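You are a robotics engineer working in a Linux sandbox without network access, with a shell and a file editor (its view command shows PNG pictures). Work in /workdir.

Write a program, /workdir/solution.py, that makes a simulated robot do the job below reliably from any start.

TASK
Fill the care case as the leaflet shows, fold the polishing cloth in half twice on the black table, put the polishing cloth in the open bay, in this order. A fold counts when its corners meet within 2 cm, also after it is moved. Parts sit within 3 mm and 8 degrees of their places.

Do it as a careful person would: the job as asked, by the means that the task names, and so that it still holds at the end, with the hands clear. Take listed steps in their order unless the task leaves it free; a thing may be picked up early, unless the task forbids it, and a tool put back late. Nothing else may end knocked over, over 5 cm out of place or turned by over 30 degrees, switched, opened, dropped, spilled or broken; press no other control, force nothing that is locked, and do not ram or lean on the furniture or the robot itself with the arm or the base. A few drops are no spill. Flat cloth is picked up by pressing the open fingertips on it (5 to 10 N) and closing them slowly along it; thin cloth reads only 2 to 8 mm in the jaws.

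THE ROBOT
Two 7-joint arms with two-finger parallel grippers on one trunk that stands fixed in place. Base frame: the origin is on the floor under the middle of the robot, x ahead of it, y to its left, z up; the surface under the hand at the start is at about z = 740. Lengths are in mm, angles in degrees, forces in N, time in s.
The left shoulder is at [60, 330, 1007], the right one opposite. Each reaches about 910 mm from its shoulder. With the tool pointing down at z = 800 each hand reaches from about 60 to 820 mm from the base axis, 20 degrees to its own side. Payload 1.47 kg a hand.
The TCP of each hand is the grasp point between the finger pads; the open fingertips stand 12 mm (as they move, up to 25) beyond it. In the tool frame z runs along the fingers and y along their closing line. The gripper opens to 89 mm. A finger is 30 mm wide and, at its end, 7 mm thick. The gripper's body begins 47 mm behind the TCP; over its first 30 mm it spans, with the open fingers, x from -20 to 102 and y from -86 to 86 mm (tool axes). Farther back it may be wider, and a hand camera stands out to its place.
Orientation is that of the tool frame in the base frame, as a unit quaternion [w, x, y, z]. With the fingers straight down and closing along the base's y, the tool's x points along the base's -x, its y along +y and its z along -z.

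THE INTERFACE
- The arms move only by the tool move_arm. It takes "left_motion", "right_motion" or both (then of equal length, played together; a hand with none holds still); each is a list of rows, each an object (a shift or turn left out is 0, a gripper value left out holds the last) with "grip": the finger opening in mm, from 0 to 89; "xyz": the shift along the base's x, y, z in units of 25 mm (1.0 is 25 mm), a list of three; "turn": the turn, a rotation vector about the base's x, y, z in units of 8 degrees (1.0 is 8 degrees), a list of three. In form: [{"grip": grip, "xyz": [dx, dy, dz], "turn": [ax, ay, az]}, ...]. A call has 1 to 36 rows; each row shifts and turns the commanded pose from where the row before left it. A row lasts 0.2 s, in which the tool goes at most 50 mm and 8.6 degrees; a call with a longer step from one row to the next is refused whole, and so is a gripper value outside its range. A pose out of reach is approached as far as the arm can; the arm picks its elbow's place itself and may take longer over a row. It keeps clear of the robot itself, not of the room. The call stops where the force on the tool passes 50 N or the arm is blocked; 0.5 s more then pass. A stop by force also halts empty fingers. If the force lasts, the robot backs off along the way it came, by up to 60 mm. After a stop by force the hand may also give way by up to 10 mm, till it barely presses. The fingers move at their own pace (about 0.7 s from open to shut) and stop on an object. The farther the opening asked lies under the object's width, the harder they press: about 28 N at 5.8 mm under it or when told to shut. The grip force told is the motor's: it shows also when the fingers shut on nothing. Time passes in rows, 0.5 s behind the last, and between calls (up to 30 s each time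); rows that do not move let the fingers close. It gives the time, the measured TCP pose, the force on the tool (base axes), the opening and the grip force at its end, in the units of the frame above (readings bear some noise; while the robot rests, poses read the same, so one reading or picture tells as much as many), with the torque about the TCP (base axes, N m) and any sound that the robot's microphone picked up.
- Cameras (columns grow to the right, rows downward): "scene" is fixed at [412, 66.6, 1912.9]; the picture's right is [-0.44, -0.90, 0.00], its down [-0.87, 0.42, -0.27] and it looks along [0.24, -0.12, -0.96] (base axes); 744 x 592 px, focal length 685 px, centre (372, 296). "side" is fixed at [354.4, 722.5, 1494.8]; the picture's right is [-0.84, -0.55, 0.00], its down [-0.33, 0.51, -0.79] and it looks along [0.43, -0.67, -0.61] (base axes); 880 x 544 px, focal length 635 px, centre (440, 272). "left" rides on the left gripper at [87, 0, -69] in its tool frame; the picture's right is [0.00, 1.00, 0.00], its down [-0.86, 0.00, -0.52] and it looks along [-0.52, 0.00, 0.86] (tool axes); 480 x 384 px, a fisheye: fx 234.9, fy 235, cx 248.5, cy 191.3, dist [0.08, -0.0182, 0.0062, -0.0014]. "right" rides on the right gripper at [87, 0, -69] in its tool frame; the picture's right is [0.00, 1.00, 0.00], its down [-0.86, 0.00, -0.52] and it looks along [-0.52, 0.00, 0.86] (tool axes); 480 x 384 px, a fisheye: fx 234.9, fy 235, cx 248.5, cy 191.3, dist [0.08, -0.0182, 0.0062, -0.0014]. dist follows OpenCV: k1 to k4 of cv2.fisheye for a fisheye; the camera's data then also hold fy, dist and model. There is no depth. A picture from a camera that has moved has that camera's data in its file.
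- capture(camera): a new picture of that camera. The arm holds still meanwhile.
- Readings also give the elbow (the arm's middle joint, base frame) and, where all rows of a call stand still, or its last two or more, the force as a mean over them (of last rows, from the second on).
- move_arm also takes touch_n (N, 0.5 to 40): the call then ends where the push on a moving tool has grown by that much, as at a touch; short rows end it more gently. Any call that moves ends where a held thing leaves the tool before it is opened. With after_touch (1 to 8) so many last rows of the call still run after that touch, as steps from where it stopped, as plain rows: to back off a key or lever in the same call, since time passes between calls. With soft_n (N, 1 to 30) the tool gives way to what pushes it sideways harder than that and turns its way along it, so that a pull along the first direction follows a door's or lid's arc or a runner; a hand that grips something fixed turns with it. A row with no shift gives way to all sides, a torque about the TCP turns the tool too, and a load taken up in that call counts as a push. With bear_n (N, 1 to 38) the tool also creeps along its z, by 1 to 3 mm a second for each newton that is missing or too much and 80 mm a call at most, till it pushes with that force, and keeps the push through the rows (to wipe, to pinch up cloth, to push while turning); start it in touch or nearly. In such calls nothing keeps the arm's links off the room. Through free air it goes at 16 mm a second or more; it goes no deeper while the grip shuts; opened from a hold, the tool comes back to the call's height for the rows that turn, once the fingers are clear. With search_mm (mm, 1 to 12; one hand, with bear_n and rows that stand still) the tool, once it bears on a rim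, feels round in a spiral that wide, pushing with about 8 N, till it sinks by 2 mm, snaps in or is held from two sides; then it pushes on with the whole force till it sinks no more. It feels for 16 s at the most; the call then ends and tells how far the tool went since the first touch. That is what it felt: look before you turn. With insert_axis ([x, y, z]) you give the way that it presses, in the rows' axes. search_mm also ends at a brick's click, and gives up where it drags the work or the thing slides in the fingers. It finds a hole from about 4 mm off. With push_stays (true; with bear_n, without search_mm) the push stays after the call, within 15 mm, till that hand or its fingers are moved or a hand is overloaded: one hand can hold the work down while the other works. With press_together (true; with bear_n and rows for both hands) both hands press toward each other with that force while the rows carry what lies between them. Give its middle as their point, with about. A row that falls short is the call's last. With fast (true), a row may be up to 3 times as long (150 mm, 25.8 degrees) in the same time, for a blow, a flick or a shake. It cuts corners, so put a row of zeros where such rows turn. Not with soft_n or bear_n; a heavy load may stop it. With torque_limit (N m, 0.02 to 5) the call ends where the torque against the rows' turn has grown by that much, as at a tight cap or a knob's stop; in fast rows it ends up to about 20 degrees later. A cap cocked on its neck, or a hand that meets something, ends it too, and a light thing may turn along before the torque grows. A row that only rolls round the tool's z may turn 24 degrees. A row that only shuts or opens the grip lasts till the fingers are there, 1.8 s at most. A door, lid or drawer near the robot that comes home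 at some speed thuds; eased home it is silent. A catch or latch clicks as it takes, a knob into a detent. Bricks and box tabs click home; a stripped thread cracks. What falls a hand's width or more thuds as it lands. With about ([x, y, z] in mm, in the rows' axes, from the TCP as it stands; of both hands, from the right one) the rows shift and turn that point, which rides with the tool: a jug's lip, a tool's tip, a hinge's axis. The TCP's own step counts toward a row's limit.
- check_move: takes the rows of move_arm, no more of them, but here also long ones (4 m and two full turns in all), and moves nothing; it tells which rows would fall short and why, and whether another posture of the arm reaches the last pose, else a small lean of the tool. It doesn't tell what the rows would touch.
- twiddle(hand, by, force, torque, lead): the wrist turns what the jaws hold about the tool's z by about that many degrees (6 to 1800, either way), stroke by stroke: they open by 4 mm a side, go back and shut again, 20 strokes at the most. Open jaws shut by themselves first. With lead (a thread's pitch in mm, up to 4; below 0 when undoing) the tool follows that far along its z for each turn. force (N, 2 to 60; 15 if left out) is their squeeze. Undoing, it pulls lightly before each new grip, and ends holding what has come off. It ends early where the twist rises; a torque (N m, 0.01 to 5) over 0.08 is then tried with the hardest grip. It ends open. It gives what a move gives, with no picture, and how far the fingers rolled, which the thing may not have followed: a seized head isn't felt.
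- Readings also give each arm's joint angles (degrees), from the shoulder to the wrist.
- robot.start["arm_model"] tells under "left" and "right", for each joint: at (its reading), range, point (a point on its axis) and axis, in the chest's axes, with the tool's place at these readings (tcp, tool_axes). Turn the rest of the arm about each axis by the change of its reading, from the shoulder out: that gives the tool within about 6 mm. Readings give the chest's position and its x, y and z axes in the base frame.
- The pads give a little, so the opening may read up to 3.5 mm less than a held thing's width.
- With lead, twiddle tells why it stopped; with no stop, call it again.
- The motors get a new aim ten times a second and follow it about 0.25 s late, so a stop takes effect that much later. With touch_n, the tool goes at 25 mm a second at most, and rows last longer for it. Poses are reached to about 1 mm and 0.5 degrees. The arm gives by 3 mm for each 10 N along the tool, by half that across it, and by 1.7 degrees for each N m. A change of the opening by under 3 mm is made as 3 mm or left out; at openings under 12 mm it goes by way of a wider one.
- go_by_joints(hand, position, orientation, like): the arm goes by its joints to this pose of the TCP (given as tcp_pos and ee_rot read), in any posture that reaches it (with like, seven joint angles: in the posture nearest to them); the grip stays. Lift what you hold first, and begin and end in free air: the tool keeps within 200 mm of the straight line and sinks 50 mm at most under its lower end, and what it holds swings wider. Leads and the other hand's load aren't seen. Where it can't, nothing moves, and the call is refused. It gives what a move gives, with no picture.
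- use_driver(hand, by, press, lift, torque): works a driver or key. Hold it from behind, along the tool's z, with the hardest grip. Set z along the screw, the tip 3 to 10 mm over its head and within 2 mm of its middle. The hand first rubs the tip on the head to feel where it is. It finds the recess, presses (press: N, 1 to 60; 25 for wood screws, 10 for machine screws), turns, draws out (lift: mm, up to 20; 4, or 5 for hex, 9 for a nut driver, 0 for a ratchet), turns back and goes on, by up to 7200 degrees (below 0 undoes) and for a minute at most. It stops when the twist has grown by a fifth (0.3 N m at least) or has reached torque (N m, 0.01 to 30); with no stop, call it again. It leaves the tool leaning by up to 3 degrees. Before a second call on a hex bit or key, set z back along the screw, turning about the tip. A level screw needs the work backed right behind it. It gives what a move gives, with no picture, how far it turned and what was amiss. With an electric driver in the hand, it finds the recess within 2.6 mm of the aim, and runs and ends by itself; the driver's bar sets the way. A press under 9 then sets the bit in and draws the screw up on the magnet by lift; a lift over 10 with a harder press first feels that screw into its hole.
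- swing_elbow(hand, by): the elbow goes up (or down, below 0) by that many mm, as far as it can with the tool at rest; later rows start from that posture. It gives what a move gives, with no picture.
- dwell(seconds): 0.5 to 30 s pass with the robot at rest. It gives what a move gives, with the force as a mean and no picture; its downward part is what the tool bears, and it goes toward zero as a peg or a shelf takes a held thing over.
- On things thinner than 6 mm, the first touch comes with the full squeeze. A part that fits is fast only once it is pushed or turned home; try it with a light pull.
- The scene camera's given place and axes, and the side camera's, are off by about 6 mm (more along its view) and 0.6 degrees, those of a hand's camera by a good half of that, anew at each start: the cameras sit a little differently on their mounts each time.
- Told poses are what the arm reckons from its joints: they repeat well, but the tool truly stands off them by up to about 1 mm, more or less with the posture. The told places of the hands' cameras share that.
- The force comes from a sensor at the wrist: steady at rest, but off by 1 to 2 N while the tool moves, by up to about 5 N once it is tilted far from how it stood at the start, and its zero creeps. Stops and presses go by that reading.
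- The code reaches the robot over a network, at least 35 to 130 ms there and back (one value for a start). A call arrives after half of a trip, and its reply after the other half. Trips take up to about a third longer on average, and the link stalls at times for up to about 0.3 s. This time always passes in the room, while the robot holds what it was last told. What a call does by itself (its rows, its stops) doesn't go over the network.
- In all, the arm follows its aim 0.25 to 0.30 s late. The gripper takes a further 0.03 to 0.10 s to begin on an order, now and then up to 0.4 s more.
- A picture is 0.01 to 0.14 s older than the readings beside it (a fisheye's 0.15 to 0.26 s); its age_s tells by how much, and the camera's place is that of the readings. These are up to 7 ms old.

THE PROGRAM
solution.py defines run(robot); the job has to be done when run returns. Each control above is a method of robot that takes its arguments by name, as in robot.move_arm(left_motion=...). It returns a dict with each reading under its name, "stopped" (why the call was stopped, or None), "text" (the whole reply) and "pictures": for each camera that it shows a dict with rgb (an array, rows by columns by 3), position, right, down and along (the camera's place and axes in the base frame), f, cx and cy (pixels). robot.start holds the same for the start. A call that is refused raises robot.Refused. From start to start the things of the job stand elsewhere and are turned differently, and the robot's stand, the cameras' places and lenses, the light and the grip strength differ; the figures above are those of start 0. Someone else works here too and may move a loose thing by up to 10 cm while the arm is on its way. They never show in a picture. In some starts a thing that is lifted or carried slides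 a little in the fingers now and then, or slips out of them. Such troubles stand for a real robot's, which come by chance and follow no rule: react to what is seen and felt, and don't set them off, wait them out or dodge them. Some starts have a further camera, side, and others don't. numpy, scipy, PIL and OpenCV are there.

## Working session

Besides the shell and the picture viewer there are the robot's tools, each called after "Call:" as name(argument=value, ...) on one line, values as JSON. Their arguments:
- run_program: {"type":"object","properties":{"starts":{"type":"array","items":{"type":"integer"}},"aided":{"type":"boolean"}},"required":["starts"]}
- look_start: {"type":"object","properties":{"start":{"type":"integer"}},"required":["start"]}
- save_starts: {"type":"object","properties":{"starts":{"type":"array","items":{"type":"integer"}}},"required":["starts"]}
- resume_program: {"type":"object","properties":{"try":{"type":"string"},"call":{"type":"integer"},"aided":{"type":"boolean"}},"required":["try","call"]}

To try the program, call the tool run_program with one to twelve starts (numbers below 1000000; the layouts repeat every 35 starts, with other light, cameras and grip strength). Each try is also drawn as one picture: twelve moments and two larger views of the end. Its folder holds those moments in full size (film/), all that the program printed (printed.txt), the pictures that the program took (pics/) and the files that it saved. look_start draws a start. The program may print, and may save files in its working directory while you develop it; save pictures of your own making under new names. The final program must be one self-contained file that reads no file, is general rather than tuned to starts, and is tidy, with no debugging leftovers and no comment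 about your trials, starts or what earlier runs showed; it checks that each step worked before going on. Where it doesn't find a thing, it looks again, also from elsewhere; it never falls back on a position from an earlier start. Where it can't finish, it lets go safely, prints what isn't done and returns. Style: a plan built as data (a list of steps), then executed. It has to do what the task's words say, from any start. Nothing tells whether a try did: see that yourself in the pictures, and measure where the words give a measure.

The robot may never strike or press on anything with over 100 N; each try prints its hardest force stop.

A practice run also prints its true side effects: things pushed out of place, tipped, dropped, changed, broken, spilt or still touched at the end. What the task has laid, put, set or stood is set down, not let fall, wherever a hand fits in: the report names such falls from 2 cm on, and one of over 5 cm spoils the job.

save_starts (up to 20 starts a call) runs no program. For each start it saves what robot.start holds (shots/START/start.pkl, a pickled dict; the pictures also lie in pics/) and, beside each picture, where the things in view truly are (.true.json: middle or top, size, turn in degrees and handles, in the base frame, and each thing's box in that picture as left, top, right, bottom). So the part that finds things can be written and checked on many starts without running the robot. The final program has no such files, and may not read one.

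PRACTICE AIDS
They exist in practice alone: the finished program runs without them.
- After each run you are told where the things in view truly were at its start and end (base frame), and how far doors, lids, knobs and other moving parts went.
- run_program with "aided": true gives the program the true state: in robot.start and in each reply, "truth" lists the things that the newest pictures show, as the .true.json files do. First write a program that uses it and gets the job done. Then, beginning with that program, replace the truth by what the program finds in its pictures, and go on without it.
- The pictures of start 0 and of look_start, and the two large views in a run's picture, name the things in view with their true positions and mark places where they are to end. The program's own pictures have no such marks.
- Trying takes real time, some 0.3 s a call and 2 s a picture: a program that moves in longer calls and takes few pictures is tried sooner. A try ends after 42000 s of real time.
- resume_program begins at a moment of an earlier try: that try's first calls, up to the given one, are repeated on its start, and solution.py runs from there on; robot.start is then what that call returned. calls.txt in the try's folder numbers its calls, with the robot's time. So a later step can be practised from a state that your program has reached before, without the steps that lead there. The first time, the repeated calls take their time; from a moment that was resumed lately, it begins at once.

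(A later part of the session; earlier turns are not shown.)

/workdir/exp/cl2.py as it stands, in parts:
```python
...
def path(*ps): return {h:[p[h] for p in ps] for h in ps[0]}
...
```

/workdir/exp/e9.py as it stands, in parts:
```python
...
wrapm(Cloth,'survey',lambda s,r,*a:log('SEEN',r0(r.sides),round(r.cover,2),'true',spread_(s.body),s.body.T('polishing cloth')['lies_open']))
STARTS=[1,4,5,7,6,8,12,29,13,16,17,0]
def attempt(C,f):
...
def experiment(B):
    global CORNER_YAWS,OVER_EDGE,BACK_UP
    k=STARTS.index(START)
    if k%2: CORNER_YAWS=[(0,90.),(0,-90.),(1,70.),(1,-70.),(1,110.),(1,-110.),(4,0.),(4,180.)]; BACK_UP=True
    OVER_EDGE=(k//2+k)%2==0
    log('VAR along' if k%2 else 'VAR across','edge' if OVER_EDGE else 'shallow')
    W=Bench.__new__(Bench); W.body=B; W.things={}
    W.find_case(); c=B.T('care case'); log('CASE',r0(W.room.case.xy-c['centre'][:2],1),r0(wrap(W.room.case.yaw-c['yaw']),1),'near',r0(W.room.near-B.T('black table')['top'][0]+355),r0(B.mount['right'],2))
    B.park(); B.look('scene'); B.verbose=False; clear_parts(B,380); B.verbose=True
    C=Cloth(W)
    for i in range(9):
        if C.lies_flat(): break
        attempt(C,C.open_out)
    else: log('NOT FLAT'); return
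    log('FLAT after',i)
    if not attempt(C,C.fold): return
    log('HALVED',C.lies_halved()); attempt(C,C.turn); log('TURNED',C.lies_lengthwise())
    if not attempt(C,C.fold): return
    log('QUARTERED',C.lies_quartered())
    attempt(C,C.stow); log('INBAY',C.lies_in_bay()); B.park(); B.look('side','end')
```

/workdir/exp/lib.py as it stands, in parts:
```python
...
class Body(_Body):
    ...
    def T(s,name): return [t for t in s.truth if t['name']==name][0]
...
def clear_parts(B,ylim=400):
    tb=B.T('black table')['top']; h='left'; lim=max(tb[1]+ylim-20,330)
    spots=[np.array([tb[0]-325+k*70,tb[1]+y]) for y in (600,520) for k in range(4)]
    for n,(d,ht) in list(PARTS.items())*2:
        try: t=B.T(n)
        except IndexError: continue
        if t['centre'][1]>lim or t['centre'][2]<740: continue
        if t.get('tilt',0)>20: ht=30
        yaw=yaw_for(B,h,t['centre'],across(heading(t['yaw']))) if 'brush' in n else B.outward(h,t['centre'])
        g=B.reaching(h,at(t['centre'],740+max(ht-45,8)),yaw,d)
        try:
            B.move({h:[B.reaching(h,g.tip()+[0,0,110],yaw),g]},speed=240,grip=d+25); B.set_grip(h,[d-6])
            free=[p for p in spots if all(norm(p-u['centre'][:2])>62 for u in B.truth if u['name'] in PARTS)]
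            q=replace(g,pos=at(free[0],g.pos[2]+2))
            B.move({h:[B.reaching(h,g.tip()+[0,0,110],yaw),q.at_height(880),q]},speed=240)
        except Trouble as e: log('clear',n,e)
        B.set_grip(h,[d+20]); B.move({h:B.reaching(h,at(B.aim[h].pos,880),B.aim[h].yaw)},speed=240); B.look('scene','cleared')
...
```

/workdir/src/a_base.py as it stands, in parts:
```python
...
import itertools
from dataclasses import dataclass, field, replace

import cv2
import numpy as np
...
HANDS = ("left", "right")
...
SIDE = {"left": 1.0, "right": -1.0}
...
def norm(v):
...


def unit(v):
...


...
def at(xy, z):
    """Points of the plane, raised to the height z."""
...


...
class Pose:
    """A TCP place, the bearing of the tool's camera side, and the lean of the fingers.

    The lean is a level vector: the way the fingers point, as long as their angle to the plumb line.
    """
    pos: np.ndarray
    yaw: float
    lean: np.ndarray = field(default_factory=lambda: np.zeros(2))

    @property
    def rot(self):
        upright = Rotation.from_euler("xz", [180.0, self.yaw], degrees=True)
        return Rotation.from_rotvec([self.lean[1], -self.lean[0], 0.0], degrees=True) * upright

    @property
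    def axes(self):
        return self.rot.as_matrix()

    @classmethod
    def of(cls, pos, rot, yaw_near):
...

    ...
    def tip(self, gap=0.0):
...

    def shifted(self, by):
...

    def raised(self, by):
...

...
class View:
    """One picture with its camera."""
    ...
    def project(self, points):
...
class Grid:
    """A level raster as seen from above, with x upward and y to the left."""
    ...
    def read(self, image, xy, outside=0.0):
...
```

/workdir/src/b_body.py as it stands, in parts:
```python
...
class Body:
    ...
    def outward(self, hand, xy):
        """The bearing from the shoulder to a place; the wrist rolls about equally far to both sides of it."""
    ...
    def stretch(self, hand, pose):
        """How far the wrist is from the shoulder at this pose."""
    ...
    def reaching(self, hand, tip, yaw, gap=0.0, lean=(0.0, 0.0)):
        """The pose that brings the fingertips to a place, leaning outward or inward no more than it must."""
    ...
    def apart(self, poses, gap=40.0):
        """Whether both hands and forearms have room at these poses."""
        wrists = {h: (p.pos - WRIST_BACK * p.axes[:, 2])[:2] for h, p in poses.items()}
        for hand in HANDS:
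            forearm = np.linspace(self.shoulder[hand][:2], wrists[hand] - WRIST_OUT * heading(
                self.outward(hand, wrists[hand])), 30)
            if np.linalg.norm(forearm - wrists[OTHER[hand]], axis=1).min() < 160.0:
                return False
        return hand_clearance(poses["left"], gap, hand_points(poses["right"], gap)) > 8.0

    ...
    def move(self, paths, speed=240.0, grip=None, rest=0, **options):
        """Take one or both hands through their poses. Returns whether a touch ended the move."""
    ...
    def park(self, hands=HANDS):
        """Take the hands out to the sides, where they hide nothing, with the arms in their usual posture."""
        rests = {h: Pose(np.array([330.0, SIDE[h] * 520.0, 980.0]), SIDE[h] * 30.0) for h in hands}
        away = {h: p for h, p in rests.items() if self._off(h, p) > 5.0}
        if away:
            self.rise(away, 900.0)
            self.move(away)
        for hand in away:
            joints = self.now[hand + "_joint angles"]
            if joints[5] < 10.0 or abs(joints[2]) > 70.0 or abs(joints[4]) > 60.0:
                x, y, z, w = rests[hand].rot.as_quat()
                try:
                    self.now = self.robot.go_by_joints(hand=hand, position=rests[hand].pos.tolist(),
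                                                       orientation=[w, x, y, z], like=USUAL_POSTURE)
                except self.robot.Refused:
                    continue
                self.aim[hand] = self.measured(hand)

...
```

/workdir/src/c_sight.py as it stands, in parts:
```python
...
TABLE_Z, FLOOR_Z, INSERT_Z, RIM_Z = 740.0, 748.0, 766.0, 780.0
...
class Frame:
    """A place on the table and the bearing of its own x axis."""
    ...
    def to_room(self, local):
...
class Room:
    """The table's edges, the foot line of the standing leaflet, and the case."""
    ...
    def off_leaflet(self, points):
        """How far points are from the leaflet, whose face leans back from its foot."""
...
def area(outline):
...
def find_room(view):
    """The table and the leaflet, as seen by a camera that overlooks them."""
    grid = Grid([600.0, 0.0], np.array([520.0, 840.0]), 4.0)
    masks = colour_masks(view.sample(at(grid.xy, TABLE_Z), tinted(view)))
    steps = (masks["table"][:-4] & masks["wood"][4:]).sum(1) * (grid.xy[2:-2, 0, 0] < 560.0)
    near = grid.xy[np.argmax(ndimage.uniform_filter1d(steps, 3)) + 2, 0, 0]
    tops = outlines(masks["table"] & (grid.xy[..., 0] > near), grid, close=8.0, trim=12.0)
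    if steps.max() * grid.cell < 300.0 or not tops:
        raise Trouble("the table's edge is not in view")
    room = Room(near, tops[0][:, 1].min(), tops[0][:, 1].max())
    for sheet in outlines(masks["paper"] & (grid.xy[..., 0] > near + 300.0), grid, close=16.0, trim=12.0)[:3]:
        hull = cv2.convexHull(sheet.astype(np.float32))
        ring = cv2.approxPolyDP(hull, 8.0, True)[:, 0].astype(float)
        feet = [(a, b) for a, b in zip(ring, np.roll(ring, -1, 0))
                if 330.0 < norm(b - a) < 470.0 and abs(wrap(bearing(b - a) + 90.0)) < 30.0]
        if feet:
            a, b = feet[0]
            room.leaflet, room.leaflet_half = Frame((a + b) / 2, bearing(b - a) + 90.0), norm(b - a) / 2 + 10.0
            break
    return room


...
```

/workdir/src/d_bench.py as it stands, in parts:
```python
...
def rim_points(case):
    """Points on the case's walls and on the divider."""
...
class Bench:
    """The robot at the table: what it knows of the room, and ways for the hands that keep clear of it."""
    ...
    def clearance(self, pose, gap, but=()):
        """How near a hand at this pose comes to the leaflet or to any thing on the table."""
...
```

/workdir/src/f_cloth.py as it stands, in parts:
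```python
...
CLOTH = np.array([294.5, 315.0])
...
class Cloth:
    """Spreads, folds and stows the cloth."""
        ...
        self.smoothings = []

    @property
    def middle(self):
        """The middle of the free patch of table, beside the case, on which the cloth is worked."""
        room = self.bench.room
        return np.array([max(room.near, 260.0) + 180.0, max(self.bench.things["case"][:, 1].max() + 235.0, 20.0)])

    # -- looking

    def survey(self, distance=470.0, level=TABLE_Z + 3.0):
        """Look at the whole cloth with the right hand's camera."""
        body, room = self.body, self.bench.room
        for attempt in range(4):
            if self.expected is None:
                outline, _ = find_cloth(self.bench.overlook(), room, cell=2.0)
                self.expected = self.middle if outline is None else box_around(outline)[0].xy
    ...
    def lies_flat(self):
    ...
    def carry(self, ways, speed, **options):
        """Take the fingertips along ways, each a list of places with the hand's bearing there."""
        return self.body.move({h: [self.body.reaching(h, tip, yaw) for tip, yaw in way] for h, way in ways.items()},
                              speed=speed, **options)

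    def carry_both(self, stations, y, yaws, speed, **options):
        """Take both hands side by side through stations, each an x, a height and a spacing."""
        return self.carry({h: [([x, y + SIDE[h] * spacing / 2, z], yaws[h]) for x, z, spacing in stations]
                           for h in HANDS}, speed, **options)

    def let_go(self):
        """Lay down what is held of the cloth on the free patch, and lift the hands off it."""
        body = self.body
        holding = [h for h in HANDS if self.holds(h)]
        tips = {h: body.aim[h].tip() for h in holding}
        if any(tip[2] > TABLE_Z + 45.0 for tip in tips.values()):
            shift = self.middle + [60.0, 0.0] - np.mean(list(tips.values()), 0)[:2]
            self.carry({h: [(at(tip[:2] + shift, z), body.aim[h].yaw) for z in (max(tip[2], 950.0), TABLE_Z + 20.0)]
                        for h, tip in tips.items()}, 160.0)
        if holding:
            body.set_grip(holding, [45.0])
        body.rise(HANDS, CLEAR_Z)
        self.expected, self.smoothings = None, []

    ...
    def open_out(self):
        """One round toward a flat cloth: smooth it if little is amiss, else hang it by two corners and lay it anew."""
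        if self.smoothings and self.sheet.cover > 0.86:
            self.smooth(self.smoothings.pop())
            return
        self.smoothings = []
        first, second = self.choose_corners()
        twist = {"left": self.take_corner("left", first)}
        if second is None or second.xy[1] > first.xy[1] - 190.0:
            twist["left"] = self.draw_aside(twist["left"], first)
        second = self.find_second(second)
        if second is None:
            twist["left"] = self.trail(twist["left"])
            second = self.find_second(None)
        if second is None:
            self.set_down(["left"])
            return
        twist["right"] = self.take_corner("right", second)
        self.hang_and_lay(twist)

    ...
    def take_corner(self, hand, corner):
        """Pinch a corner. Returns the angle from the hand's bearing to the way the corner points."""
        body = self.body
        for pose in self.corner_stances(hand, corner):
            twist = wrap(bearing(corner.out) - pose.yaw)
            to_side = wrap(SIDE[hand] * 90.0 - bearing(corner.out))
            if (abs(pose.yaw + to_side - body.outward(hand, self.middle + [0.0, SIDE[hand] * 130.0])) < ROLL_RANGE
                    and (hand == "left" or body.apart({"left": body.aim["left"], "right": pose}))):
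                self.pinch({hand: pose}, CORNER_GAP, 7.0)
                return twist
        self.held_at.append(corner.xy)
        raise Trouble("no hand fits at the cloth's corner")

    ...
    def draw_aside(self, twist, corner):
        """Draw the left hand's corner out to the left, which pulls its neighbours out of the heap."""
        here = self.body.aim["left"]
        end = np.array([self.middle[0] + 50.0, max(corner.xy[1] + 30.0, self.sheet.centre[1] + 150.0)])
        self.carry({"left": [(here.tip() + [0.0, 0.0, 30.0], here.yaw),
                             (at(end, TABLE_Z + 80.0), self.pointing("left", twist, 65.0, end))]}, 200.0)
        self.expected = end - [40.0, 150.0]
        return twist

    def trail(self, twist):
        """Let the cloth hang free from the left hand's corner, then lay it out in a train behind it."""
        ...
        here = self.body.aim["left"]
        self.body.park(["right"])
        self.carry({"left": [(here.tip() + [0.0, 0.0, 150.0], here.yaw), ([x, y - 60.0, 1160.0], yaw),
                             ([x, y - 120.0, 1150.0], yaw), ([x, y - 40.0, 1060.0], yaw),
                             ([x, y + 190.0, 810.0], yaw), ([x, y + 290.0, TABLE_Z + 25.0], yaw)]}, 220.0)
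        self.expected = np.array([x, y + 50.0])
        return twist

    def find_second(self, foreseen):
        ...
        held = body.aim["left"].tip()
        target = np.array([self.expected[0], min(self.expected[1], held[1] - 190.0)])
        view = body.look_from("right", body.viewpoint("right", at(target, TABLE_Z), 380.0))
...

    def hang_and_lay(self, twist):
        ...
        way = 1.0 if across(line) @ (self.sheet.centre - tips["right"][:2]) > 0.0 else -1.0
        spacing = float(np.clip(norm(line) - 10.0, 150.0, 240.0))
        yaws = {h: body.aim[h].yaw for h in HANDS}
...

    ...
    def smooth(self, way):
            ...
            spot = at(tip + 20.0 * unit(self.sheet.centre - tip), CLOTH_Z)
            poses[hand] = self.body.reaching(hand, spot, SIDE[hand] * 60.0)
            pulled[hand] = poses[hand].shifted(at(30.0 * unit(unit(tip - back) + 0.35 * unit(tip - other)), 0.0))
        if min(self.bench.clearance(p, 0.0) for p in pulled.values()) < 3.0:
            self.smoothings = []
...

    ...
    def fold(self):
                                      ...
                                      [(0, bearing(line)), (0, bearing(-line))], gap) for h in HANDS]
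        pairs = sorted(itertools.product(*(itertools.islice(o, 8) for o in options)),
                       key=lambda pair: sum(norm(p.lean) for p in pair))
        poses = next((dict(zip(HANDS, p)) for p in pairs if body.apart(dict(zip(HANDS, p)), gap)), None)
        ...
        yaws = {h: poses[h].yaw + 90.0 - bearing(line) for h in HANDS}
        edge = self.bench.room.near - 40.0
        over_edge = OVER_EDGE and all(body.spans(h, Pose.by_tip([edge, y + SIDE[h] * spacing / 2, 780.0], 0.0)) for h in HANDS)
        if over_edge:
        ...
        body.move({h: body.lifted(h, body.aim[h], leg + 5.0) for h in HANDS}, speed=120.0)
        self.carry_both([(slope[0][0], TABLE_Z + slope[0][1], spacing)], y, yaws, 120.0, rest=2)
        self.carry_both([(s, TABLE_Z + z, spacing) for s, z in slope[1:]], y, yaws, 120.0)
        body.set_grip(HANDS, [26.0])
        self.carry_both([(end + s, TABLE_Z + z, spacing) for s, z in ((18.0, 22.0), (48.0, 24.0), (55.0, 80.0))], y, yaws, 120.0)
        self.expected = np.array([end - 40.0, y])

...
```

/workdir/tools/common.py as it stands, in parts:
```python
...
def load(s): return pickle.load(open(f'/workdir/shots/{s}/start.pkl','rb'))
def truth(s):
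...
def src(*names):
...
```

```bash
cd /workdir && cat > tools/mock.py <<'E'
import sys; sys.path.insert(0,'/workdir/tools')
from common import *
import traceback, json
from scipy.spatial.transform import Rotation as R
A=np.array
class Mock:
    class Refused(Exception): pass
    def __init__(s,S,n):
        s.S=S; s.start=load(n); s.now={k:v for k,v in s.start.items() if k!='pictures'}; s.T=truth(n); s.poly=None; s.bench=None; s.warn={}; s.t=0; s.held=2.5; s.but=()
        s.p={h:A(s.now[h+'_tcp_pos'],float) for h in S.HANDS}; s.r={h:R.from_quat(np.roll(s.now[h+'_ee_rot'],-1)) for h in S.HANDS}; s.yaw=None
    def w(s,what,v):
        who=[f.name for f in traceback.extract_stack() if 'src/' in f.filename and f.name not in('move','_play','send','<genexpr>','carry','carry_both','press','rise','approach','rub','set_grip')][-1]
        k=(what,who); s.warn[k]=max(s.warn.get(k,-1e9),round(float(v)))
    def move_arm(s,left_motion=None,right_motion=None,**o):
        S=s.S; rows={h:m for h,m in zip(S.HANDS,(left_motion,right_motion)) if m}; n=len(next(iter(rows.values()))); assert 1<=n<=36 and all(len(m)==n for m in rows.values()),n
        stopped=None; B=s.bench.body
        if s.yaw is None: s.yaw={h:B.aim[h].yaw for h in S.HANDS}
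        for i in range(n):
            for h,m in rows.items():
                d=A(m[i].get('xyz',[0,0,0]))*25; t=A(m[i].get('turn',[0,0,0]))*8; k=3 if o.get('fast') else 1
                if np.linalg.norm(d)>50*k or np.linalg.norm(t)>8.6*k: s.w('ROW too long',max(np.linalg.norm(d),np.linalg.norm(t)))
                s.p[h]=s.p[h]+d; s.r[h]=R.from_rotvec(t,degrees=True)*s.r[h]
                if 'grip' in m[i]: assert 0<=m[i]['grip']<=89; s.now[h+'_finger_gap']=max(m[i]['grip'],s.held)
            P={h:S.Pose.of(s.p[h],s.r[h],s.yaw[h]) for h in S.HANDS}; s.yaw={h:P[h].yaw for h in P}
            for h in rows:
                st=B.stretch(h,P[h]); g=s.now[h+'_finger_gap']
                if st>640 or st<200: s.w(h+' stretch',st)
                if abs(P[h].yaw-B.outward(h,P[h].pos))>170: s.w(h+' roll',abs(P[h].yaw-B.outward(h,P[h].pos)))
                if s.bench.room and s.bench.clearance(P[h],g,s.but)<0: s.w(h+' hits',-s.bench.clearance(P[h],g,s.but))
                if P[h].tip(g)[2]<736: s.w(h+' low',740-P[h].tip(g)[2])
            if not B.apart(P,s.now['left_finger_gap']): s.w('close',1)
            s.t+=.2
            if 'touch_n' in o and s.touch(P): stopped='as much as was asked'; break
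        s.t+=.6
        for h in S.HANDS: s.now[h+'_tcp_pos']=s.p[h].tolist(); s.now[h+'_ee_rot']=np.roll(s.r[h].as_quat(),1).tolist()
        return {**s.now,'stopped':stopped,'text':'','time':s.t}
    def touch(s,P): return np.linalg.norm(P['left'].tip()-P['right'].tip())>258
    def capture(s,camera):
        p=dict(s.start['pictures'][camera]); S=s.S
        if camera!='scene':
            M=s.r[camera].as_matrix(); p.update(position=s.p[camera]+M@[87,0,-69],right=M@[0,1,0],down=M@[-.857,0,-.515],along=M@[-.515,0,.857])
        v=S.View(p); H,W=v.rgb.shape[:2]; im=np.zeros((H,W,3),np.uint8)+A([54,49,42],np.uint8)
        ring=np.concatenate([np.linspace(a,b,30) for a,b in zip(s.poly,np.roll(s.poly,-1,0))])
        cv2.fillPoly(im,[(v.project(S.at(ring,743))*16).astype(np.int32)],(190,100,45),cv2.LINE_AA,4); p['rgb']=im
        return {'pictures':{camera:p}}
def bench(S,n):
    M=Mock(S,n); W=S.Bench(M); M.bench=W; T=M.T; tb=T['black table']['top']; c=T['care case']
    W.room=None; room=S.find_room(S.View(M.start['pictures']['scene'])); room.near=tb[0]-355; room.case=S.Frame(A(c['centre'][:2]),c['yaw'])
    W.things['case']=S.rim_points(room.case); W.room=room
    return M,W
E
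cat > tools/t_cloth.py <<'E'
from mock import *
S=src()
def rect(c,h,yaw): return S.Frame(A(c,float),yaw).to_room(A([[-1,1],[1,1],[1,-1],[-1,-1]])*h)
for n in (map(int,sys.argv[1:]) if sys.argv[1:] else range(35)):
    M,W=bench(S,n); C=S.Cloth(W); S.OVER_EDGE=n%2; S.BACK_UP=n%2
    if n%2: S.CORNER_YAWS=[(0,90.),(0,-90.),(1,70.),(1,-70.),(1,110.),(1,-110.),(4,0.),(4,180.)]
    else: S.CORNER_YAWS=[(0, 0.0), (1, 180.0), (1, 20.0), (1, -20.0), (4, 90.0), (4, -90.0)]
    W.things['bottle']=W.room.case.to_room(A([[-70+17*np.cos(a),130+17*np.sin(a),z] for a in np.arange(0,6.3,.5) for z in range(780,847,11)]))
    out=[]
    def step(name,f):
        try: r=f(); out.append(f'{name}={r}') if r is not None and r is not True and not isinstance(r,np.bool_) or r==False else 0
        except S.Trouble as e: out.append(f'{name}:{e}'); C.let_go()
    c=A(M.T['polishing cloth']['own_corners'])[:,:2]; m=A(M.T['polishing cloth']['centre'][:2])
    M.poly=A([c[2],c[2]+[-60,60],m+[30,130],m+[-40,130],c[3]+[55,55],c[3],c[3]+[70,-70],c[2]+[-60,-60]])
    step('look',lambda:C.lies_flat() or None); step('heap',C.open_out); ways=C.smoothings[:1]
    M.poly=rect(C.middle+[-10,0],A([140,150]),3); C.held_at=list(M.poly[1:3]); C.smoothings=[1]
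    step('look',lambda:C.lies_flat() or None); step('smooth',C.open_out); step('look',lambda:C.lies_flat() or None); step('relay',C.open_out); ways+=C.smoothings[:1]
    step('look',lambda:C.lies_flat() or None); step('smooth',C.open_out)
    step('trail',lambda:C.trail(0) and None); step('letgo',C.let_go)
    M.poly=rect(C.middle+[10,0],S.CLOTH/2,4); step('flat',C.lies_flat); step('fold1',C.fold)
    M.poly=rect(C.middle+[10,0],S.CLOTH/[4,2]-1.5,2); step('halved',C.lies_halved); step('turn',C.turn)
    M.poly=rect(C.middle+[10,0],S.CLOTH[::-1]/[2,4]-1.5,-4); step('long',C.lies_lengthwise); step('fold2',C.fold)
    M.poly=rect(C.middle+[10,0],S.CLOTH/4-1.5,2); step('quart',C.lies_quartered); step('stow',C.stow)
    M.poly=rect(W.room.case.to_room([0,-61]),S.CLOTH/4,W.room.case.yaw); step('inbay',C.lies_in_bay)
    print(n,W.room.near,C.middle.round(),ways,out,{f'{a}@{b}':v for (a,b),v in M.warn.items()},flush=True)
E
cd tools && time python3 t_cloth.py 0 1 29
```

```text
0 445.0 [625.  28.] [1.0, -1.0] ['trail=0'] {'close@pinch': 1, 'close@draw_aside': 1, 'right stretch@smooth': 652, 'left stretch@smooth': 641}
1 395.0 [575.  89.] [1.0, -1.0] ['trail=0'] {'left roll@park': 174, 'close@pinch': 1, 'close@draw_aside': 1, 'right stretch@smooth': 648, 'right hits@let_go': 6}
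29 195.0 [440.  20.] [-1.0, -1.0] ['trail=0', "fold2:the hands do not fit at the cloth's cross line"] {'left hits@draw_aside': 34, 'left hits@hang_and_lay': 25, 'left stretch@smooth': 199, 'left hits@fold': 33, 'right hits@fold': 6, 'left hits@park': 33}
real	0m16.069s
user	0m14.423s
sys	0m1.610s
```

```bash
cd /workdir && python3 - <<'E'
p='/workdir/src/f_cloth.py'; s=open(p).read()
s=s.replace('''        return np.array([max(room.near, 260.0) + 180.0, max(self.bench.things["case"][:, 1].max() + 235.0, 20.0)])
''','''        y = max(self.bench.things["case"][:, 1].max() + 235.0, 20.0)
        spare = room.off_leaflet(at([[room.near + 400.0, y - 200.0], [room.near + 400.0, y + 200.0]], TABLE_Z)).min()
        return np.array([room.near + 180.0 + np.clip(260.0 - room.near, 0.0, max(spare, 0.0)), y])
''')
s=s.replace('''        twist = {"left": self.take_corner("left", first)}
''','''        self.body.park(["right"])
        twist = {"left": self.take_corner("left", first)}
        self.expected = self.sheet.centre if second is None else (self.sheet.centre + second.xy) / 2
''')
s=s.replace('''            twist["left"] = self.draw_aside(twist["left"], first)''','''            self.draw_aside(twist["left"], first)''')
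s=s.replace('''            twist["left"] = self.trail(twist["left"])''','''            self.trail(twist["left"])''')
s=s.replace('''150.0])
        return twist
''','''150.0]
''').replace('''self.expected = end - [40.0, 150.0]
        return twist
''','''self.expected = end - [40.0, 150.0]
''').replace('''y + 50.0])
        return twist
''','''y + 50.0])
''')
s=s.replace('''            poses[hand] = self.body.reaching(hand, spot, SIDE[hand] * 60.0)
            pulled[hand] = poses[hand].shifted(at(30.0 * unit(unit(tip - back) + 0.35 * unit(tip - other)), 0.0))
''','''            pull = at(30.0 * unit(unit(tip - back) + 0.35 * unit(tip - other)), 0.0)
            pulled[hand] = self.body.reaching(hand, spot + pull + [0.0, 0.0, 25.0], SIDE[hand] * 60.0).raised(-25.0)
            poses[hand] = pulled[hand].shifted(-pull)
''')
s=s.replace('''        target = np.array([self.expected[0], min(self.expected[1], held[1] - 190.0)])''','''        target = np.array([self.expected[0], min(self.expected[1], held[1] - 170.0)])''')
open(p,'w').write(s)
E
cd tools; sed -i 's/s.now\[h+._finger_gap.\]=max(m\[i\]\[.grip.\],s.held)/s.now[h+"_finger_gap"]=max(m[i]["grip"],s.held*("bear_n" in o and m[0]["grip"]>20))/' mock.py; (python3 t_cloth.py $(seq 0 17) > /tmp/a.txt & python3 t_cloth.py $(seq 18 34) > /tmp/b.txt; wait); cat /tmp/a.txt /tmp/b.txt | sed "s/'left roll@park': 17.,\? \?//"
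```

```text
0 445.0 [625.  28.] [1.0, -1.0] [] {}
1 395.0 [575.  89.] [1.0, -1.0] [] {}
2 445.0 [625.  23.] [1.0, -1.0] [] {}
18 345.0 [525. 157.] [1.0, -1.0] [] {'close@fold': 1}
19 395.0 [575.  20.] [1.0, -1.0] [] {}
20 295.0 [475.  70.] [-1.0, -1.0] [] {}
21 345.0 [525.  20.] [1.0, -1.0] [] {}
22 295.0 [475.  54.] [1.0, -1.0] [] {'right roll@park': 173}
23 395.0 [575. 129.] [1.0, -1.0] [] {}
24 295.0 [475.  78.] [1.0, -1.0] [] {}
25 395.0 [575. 150.] [1.0, -1.0] [] {'close@fold': 1}
26 395.0 [575.  20.] [1.0, -1.0] [] {}
27 395.0 [575. 137.] [1.0, -1.0] [] {'close@fold': 1}Traceback (most recent call last):
  File "/workdir/tools/t_cloth.py", line 15, in <module>
    step('look',lambda:C.lies_flat() or None); step('heap',C.open_out); ways=C.smoothings[:1]
    ~~~~^^^^^^^^^^^^^^^^^^^^^^^^^^^^^^^^^^^^^
  File "/workdir/tools/t_cloth.py", line 11, in step
    try: r=f(); out.append(f'{name}={r}') if r is not None and r is not True and not isinstance(r,np.bool_) or r==False else 0
           ~^^
  File "/workdir/tools/t_cloth.py", line 15, in <lambda>
    step('look',lambda:C.lies_flat() or None); step('heap',C.open_out); ways=C.smoothings[:1]
                       ~~~~~~~~~~~^^
  File "/workdir/src/f_cloth.py", line 71, in lies_flat
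    return self.survey().misfit([CLOTH, CLOTH[::-1]]) < 9.0
           ~~~~~~~~~~~^^
  File "/workdir/src/f_cloth.py", line 59, in survey
    outline, _ = find_cloth(self.bench.overlook(), room, cell=2.0)
                            ~~~~~~~~~~~~~~~~~~~^^
  File "/workdir/src/d_bench.py", line 28, in overlook
    self.body.park()
    ~~~~~~~~~~~~~~^^
  File "/workdir/src/b_body.py", line 209, in park
    self.now = self.robot.go_by_joints(hand=hand, position=rests[hand].pos.tolist(),
               ^^^^^^^^^^^^^^^^^^^^^^^
AttributeError: 'Mock' object has no attribute 'go_by_joints'
Traceback (most recent call last):
  File "/workdir/tools/t_cloth.py", line 15, in <module>
    step('look',lambda:C.lies_flat() or None); step('heap',C.open_out); ways=C.smoothings[:1]
    ~~~~^^^^^^^^^^^^^^^^^^^^^^^^^^^^^^^^^^^^^
  File "/workdir/tools/t_cloth.py", line 11, in step
    try: r=f(); out.append(f'{name}={r}') if r is not None and r is not True and not isinstance(r,np.bool_) or r==False else 0
           ~^^
  File "/workdir/tools/t_cloth.py", line 15, in <lambda>
    step('look',lambda:C.lies_flat() or None); step('heap',C.open_out); ways=C.smoothings[:1]
                       ~~~~~~~~~~~^^
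  File "/workdir/src/f_cloth.py", line 71, in lies_flat
    return self.survey().misfit([CLOTH, CLOTH[::-1]]) < 9.0
           ~~~~~~~~~~~^^
  File "/workdir/src/f_cloth.py", line 59, in survey
    outline, _ = find_cloth(self.bench.overlook(), room, cell=2.0)
                            ~~~~~~~~~~~~~~~~~~~^^
  File "/workdir/src/d_bench.py", line 28, in overlook
    self.body.park()
    ~~~~~~~~~~~~~~^^
  File "/workdir/src/b_body.py", line 209, in park
    self.now = self.robot.go_by_joints(hand=hand, position=rests[hand].pos.tolist(),
               ^^^^^^^^^^^^^^^^^^^^^^^
AttributeError: 'Mock' object has no attribute 'go_by_joints'
```

```bash
cd /workdir/tools; python3 - <<'E'
s=open('mock.py').read()
s=s.replace("    def touch(s,P)","    def go_by_joints(s,**k): raise s.Refused()\n    def touch(s,P)")
s=s.replace("s.w('close',1)","s.w('close',1); os.environ.get('V') and print('close',[(P[h].pos.round(),round(P[h].yaw),P[h].lean.round()) for h in P])")
open('mock.py','w').write(s)
E
V=1 python3 t_cloth.py 18 | cut -c1-200 | awk 'NR%4==1' | head -20; (python3 t_cloth.py $(seq 3 17) > /tmp/a.txt & python3 t_cloth.py $(seq 28 34) > /tmp/b.txt; wait); cat /tmp/a.txt /tmp/b.txt | sed "s/'[a-z]* roll@park': 17.,\? \?//"
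```

```text
close [(array([522., 219., 818.]), 90, array([-0., -0.])), (array([522.,  95., 818.]), -90, array([0., 0.]))]
close [(array([591., 219., 777.]), 90, array([-0., -0.])), (array([591.,  95., 777.]), -90, array([0., 0.]))]
close [(array([624., 219., 787.]), 90, array([-0., -0.])), (array([623.,  95., 787.]), -90, array([1., 1.]))]
3 295.0 [475. 217.] [1.0, 1.0] ['flat=False', 'halved=False', 'long=False', 'quart=False'] {'close@hang_and_lay': 1, 'close@fold': 1, 'close@park': 1}
4 295.0 [475.  20.] [1.0, -1.0] [] {}
5 295.0 [475. 113.] [1.0, -1.0] [] {}
6 345.0 [525.  20.] [1.0, -1.0] [] {}
7 395.0 [575.  32.] [1.0, -1.0] [] {}
8 395.0 [575. 149.] [1.0, -1.0] [] {'close@fold': 1}
9 445.0 [625. 173.] [1.0, -1.0] [] {'close@fold': 1}
10 445.0 [625. 174.] [1.0, -1.0] [] {'close@fold': 1}
11 295.0 [475.  20.] [1.0, -1.0] [] {}
12 345.0 [525.  20.] [1.0, -1.0] [] {}
13 345.0 [525.  60.] [1.0, -1.0] [] {}
14 345.0 [525.  20.] [1.0, -1.0] [] {}
15 445.0 [625.  31.] [1.0, -1.0] [] {}
16 345.0 [525.  43.] [1.0, -1.0] [] {}
17 395.0 [575. 169.] [-1.0, -1.0] [] {'close@hang_and_lay': 1, 'close@fold': 1}
28 345.0 [525. 103.] [1.0, -1.0] [] {}
29 195.0 [401.  20.] [-1.0, -1.0] [] {'close@hang_and_lay': 1, 'left hits@fold': 44, 'left hits@park': 23}
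30 345.0 [525.  20.] [-1.0, -1.0] [] {}
31 395.0 [575.  34.] [1.0, -1.0] [] {}
32 395.0 [575.  21.] [1.0, -1.0] [] {}
33 345.0 [525.  61.] [1.0, -1.0] [] {}
34 445.0 [625.  53.] [1.0, -1.0] [] {}
```

```bash
cd /workdir && python3 - <<'E'
p='/workdir/src/f_cloth.py'; s=open(p).read()
s=s.replace('''        """Take the fingertips along ways, each a list of places with the hand's bearing there."""
        return self.body.move({h: [self.body.reaching(h, tip, yaw) for tip, yaw in way] for h, way in ways.items()},
                              speed=speed, **options)

    def carry_both(self, stations, y, yaws, speed, **options):
        """Take both hands side by side through stations, each an x, a height and a spacing."""
        return self.carry({h: [([x, y + SIDE[h] * spacing / 2, z], yaws[h]) for x, z, spacing in stations]
                           for h in HANDS}, speed, **options)
''','''        """Take the fingertips along ways, each a list of places with the hand's bearing there."""
        return self.body.move({h: [self.body.reaching(h, tip, yaw) for tip, yaw in way] for h, way in ways.items()},
                              speed=speed, **options)

    def carry_both(self, stations, y, yaws, speed, **options):
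        """Take both hands side by side through stations, each an x, a height and a spacing."""
        def pose(hand, x, z, spacing):
            splay = [0.0, -SIDE[hand] * np.interp(spacing, [125.0, 190.0], [5.0, 0.0])]
            return self.body.reaching(hand, [x, y + SIDE[hand] * spacing / 2, z], yaws[hand], lean=splay)

        return self.body.move({h: [pose(h, *station) for station in stations] for h in HANDS}, speed=speed, **options)
''')
open(p,'w').write(s)
p='/workdir/src/b_body.py'; s=open(p).read()
s=s.replace("axis=1).min() < 160.0:","axis=1).min() < 172.0:")
open(p,'w').write(s)
p='/workdir/src/c_sight.py'; s=open(p).read()
s=s.replace('''    room = Room(near, tops[0][:, 1].min(), tops[0][:, 1].max())''','''    sides = np.concatenate([top[:, 1] for top in tops if area(top) >= 0.1 * area(tops[0])])
    room = Room(near, sides.min(), sides.max())''')
open(p,'w').write(s)
s=open('tools/mock.py').read()
s=s.replace("s.w(h+' hits',-s.bench.clearance(P[h],g,s.but))","s.w(h+' hits',-s.bench.clearance(P[h],g,s.but)); os.environ.get('V') and print('hit',h,P[h].pos.round(),round(P[h].yaw),P[h].lean.round())")
open('tools/mock.py','w').write(s)
E
cd tools; cat > /tmp/r.py <<'E'
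import sys; sys.path.insert(0,'/workdir/tools')
from mock import *
S=src()
for n in range(35):
    T=truth(n); r=S.find_room(S.View(load(n)['pictures']['scene'])); y=T['black table']['top'][1]
    print(n,round(r.right-y+645),round(r.left-y-645),r.leaflet and (r.leaflet.xy-[r.near,0]).round(),r.leaflet and round(r.leaflet.yaw),end=' | ')
E
python3 /tmp/r.py; V=1 python3 t_cloth.py 29 3 9| cut -c1-200 | awk 'NR%3==1 || /^[0-9]/' | head -30
```

```text
0 -17 9 [474.  36.] 2 | 1 -7 11 [498.  18.] -2 | 2 11 21 [450. 154.] 5 | 3 -15 7 [510. 534.] -15 | 4 -5 9 [488.  62.] -6 | 5 -5 25 [476. 166.] -6 | 6 -9 1 [450.  28.] 1 | 7 -19 -1 [498.  84.] -3 | 8 -19 -9 [500.  40.] 0 | 9 79 -55 [452.  86.] -2 | 10 -1 13 [504.  50.] 2 | 11 9 11 [ 494. -174.] -1 | 12 -5 5 [454.  28.] -15 | 13 -13 -7 [448. 166.] -8 | 14 13 15 [ 454. -262.] 3 | 15 49 11 [510. -94.] 2 | 16 9 19 [408. 136.] -2 | 17 -23 -9 [452. 198.] -10 | 18 -5 -11 [514.  16.] 2 | 19 17 23 [ 400. -100.] 2 | 20 -5 13 [510. -84.] 1 | 21 -19 -13 [494. -76.] 2 | 22 -21 -11 [ 470. -146.] -3 | 23 5 -9 [468. -56.] -1 | 24 -1 1 [454.   4.] 1 | 25 5 15 [430. -22.] 10 | 26 -5 5 [506. -70.] 1 | 27 -1 9 [482. 172.] 1 | 28 -11 3 [478.   6.] 8 | 29 17 19 [ 388. -120.] 21 | 30 -29 -23 [462.   2.] -11 | 31 3 5 [444.  36.] 6 | 32 -7 -1 [458.  98.] 2 | 33 19 29 [426.  36.] -3 | 34 -5 -3 [462. -20.] 7 | close [(array([ 475.,  120., 1015.]), -25, array([-0.,  0.])), (array([432., -44., 992.]), 90, array([0., 0.]))]
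close [(array([ 490.,  107., 1080.]), -25, array([-0.,  0.])), (array([ 488.,  -65., 1079.]), 90, array([0., 0.]))]
hit left [520. 162. 790.] -90 [-0.  0.]
hit left [526. 162. 841.] -90 [-0.  0.]
hit left [526. 162. 900.] -90 [-0.  0.]
hit left [471.  84. 776.] 90 [ 0. -5.]
hit left [520.  84. 789.] 90 [ 0. -5.]
hit left [526.  84. 841.] 90 [ 0. -5.]
hit left [526.  84. 900.] 90 [ 0. -5.]
hit left [517. 106. 927.] 87 [ 0. -5.]
29 195.0 [401.  20.] [-1.0, -1.0] [] {'close@hang_and_lay': 1, 'left hits@fold': 44, 'left hits@park': 26}
3 295.0 [475. 217.] [1.0, -1.0] ["fold2:the hands do not fit at the cloth's cross line"] {'left roll@park': 175}
9 445.0 [625. 173.] [1.0, -1.0] [] {}
```

```bash
cd /workdir && python3 - <<'E'
p='/workdir/src/f_cloth.py'; s=open(p).read()
a=s.index("    @property\n    def middle"); b=s.index("    # -- looking")
s=s[:a]+'''    @cached_property
    def middle(self):
        """The middle of a free patch of table, left of the case, on which both hands can work the cloth."""
        room = self.bench.room
        first = np.array([room.near + 180.0, max(self.bench.things["case"][:, 1].max() + 235.0, 20.0)])
        places = first + np.array(list(itertools.product(range(0, 80, 10), range(0, 320, 10))))
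        patch = Grid([10.0, 0.0], np.array([190.0, 215.0]), 10.0).xy.reshape(-1, 2)
        intrusion = np.maximum(-room.off_leaflet(at(places[:, None] + patch, TABLE_Z)).min(1), 0.0)
        return places[np.argmin(6.0 * intrusion + 0.3 * np.abs(places - [440.0, 0.0]).sum(1))]

'''+s[b:]
a=s.index("    def carry_both"); b=s.index("    def let_go")
s=s[:a]+'''    def carry_both(self, stations, y, yaws, speed, leans=None, **options):
        """Take both hands side by side through stations, each an x, a height and a spacing."""
        return self.body.move({h: [self.body.reaching(h, [x, y + SIDE[h] * spacing / 2, z], yaws[h],
                                                      lean=leans[h] if leans else np.zeros(2))
                                   for x, z, spacing in stations] for h in HANDS}, speed=speed, **options)

'''+s[b:]
s=s.replace("islice(o, 8)","islice(o, 20)")
s=s.replace("key=lambda pair: sum(norm(p.lean) for p in pair))","key=lambda pair: sum(norm(p.lean) ** 2 for p in pair))")
s=s.replace("spacing)], y, yaws, 120.0, rest=2)","spacing)], y, yaws, 120.0, leans, rest=2)").replace("slope[1:]], y, yaws, 120.0)","slope[1:]], y, yaws, 120.0, leans)").replace("80.0))], y, yaws, 120.0)","80.0))], y, yaws, 120.0, leans)")
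s=s.replace("        edge = self.bench.room.near - 40.0\n","        leans = {h: poses[h].lean for h in HANDS}\n        edge = self.bench.room.near - 40.0\n")
s=s.replace("np.clip(norm(line) - 10.0, 150.0, 240.0)","np.clip(norm(line) - 5.0, 185.0, 240.0)")
open(p,'w').write(s)
p='/workdir/src/a_base.py'; s=open(p).read()
s=s.replace("from dataclasses import dataclass, field, replace\n","from dataclasses import dataclass, field, replace\nfrom functools import cached_property\n")
open(p,'w').write(s)
E
cd tools; (python3 t_cloth.py $(seq 0 17) > /tmp/a.txt & python3 t_cloth.py $(seq 18 34) > /tmp/b.txt; wait); cat /tmp/a.txt /tmp/b.txt | sed "s/'[a-z]* roll@park': 17.,\? \?//"
```

```text
0 445.0 [625.  28.] [1.0, -1.0] [] {}
1 395.0 [575.  89.] [1.0, -1.0] [] {}
2 445.0 [625.  23.] [1.0, -1.0] [] {}
3 295.0 [475. 217.] [1.0, -1.0] [] {}
4 295.0 [475.  20.] [1.0, -1.0] [] {}
5 295.0 [475. 113.] [1.0, -1.0] [] {}
6 345.0 [525.  20.] [1.0, -1.0] [] {}
7 395.0 [575.  32.] [1.0, -1.0] [] {}
8 395.0 [575. 149.] [1.0, -1.0] [] {}
9 445.0 [625. 173.] [1.0, -1.0] [] {}
10 445.0 [625. 174.] [1.0, -1.0] [] {}
11 295.0 [475.  20.] [1.0, -1.0] [] {}
12 345.0 [525.  20.] [1.0, -1.0] [] {}
13 345.0 [525.  60.] [1.0, -1.0] [] {}
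14 345.0 [525.  20.] [1.0, -1.0] [] {}
15 445.0 [625.  31.] [1.0, -1.0] [] {}
16 345.0 [525.  43.] [1.0, -1.0] [] {}
17 395.0 [575. 169.] [-1.0, -1.0] [] {'close@hang_and_lay': 1}
18 345.0 [525. 157.] [1.0, -1.0] [] {}
19 395.0 [575.  20.] [1.0, -1.0] [] {}
20 295.0 [475.  70.] [-1.0, -1.0] [] {}
21 345.0 [525.  20.] [1.0, -1.0] [] {}
22 295.0 [475.  54.] [1.0, -1.0] [] {}
23 395.0 [575. 129.] [1.0, -1.0] [] {}
24 295.0 [475.  78.] [1.0, -1.0] [] {}
25 395.0 [575. 150.] [1.0, -1.0] [] {}
26 395.0 [575.  20.] [1.0, -1.0] [] {}
27 395.0 [575. 137.] [1.0, -1.0] [] {}
28 345.0 [525. 103.] [1.0, -1.0] [] {}
29 195.0 [375. 330.] [-1.0, -1.0] [] {'right stretch@hang_and_lay': 643, 'close@turn': 1}
30 345.0 [525.  20.] [-1.0, -1.0] [] {'close@hang_and_lay': 1}
31 395.0 [575.  34.] [1.0, -1.0] [] {}
32 395.0 [575.  21.] [1.0, -1.0] [] {}
33 345.0 [525.  61.] [1.0, -1.0] [] {}
34 445.0 [625.  53.] [1.0, -1.0] [] {}
```

```bash
cd /workdir && sed -i 's/SIDE\[h\] \* 520.0, 980.0/SIDE[h] * 570.0, 980.0/' src/b_body.py && sed -i 's/lim=max(tb\[1\]+ylim-20,330)/lim=ylim/' exp/lib.py && sed -i 's/STARTS=\[1,4,5,7,6,8,12,29,13,16,17,0\]/STARTS=[1,4,5,7,6,8,12,20,13,16,17,0]/; s/clear_parts(B,380)/clear_parts(B,Cloth(W).middle[1]+250)/' exp/e9.py && ./build.sh src/a_base.py src/b_body.py src/c_sight.py src/d_bench.py src/f_cloth.py exp/lib.py exp/e9.py
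```

```text
(no output)
```

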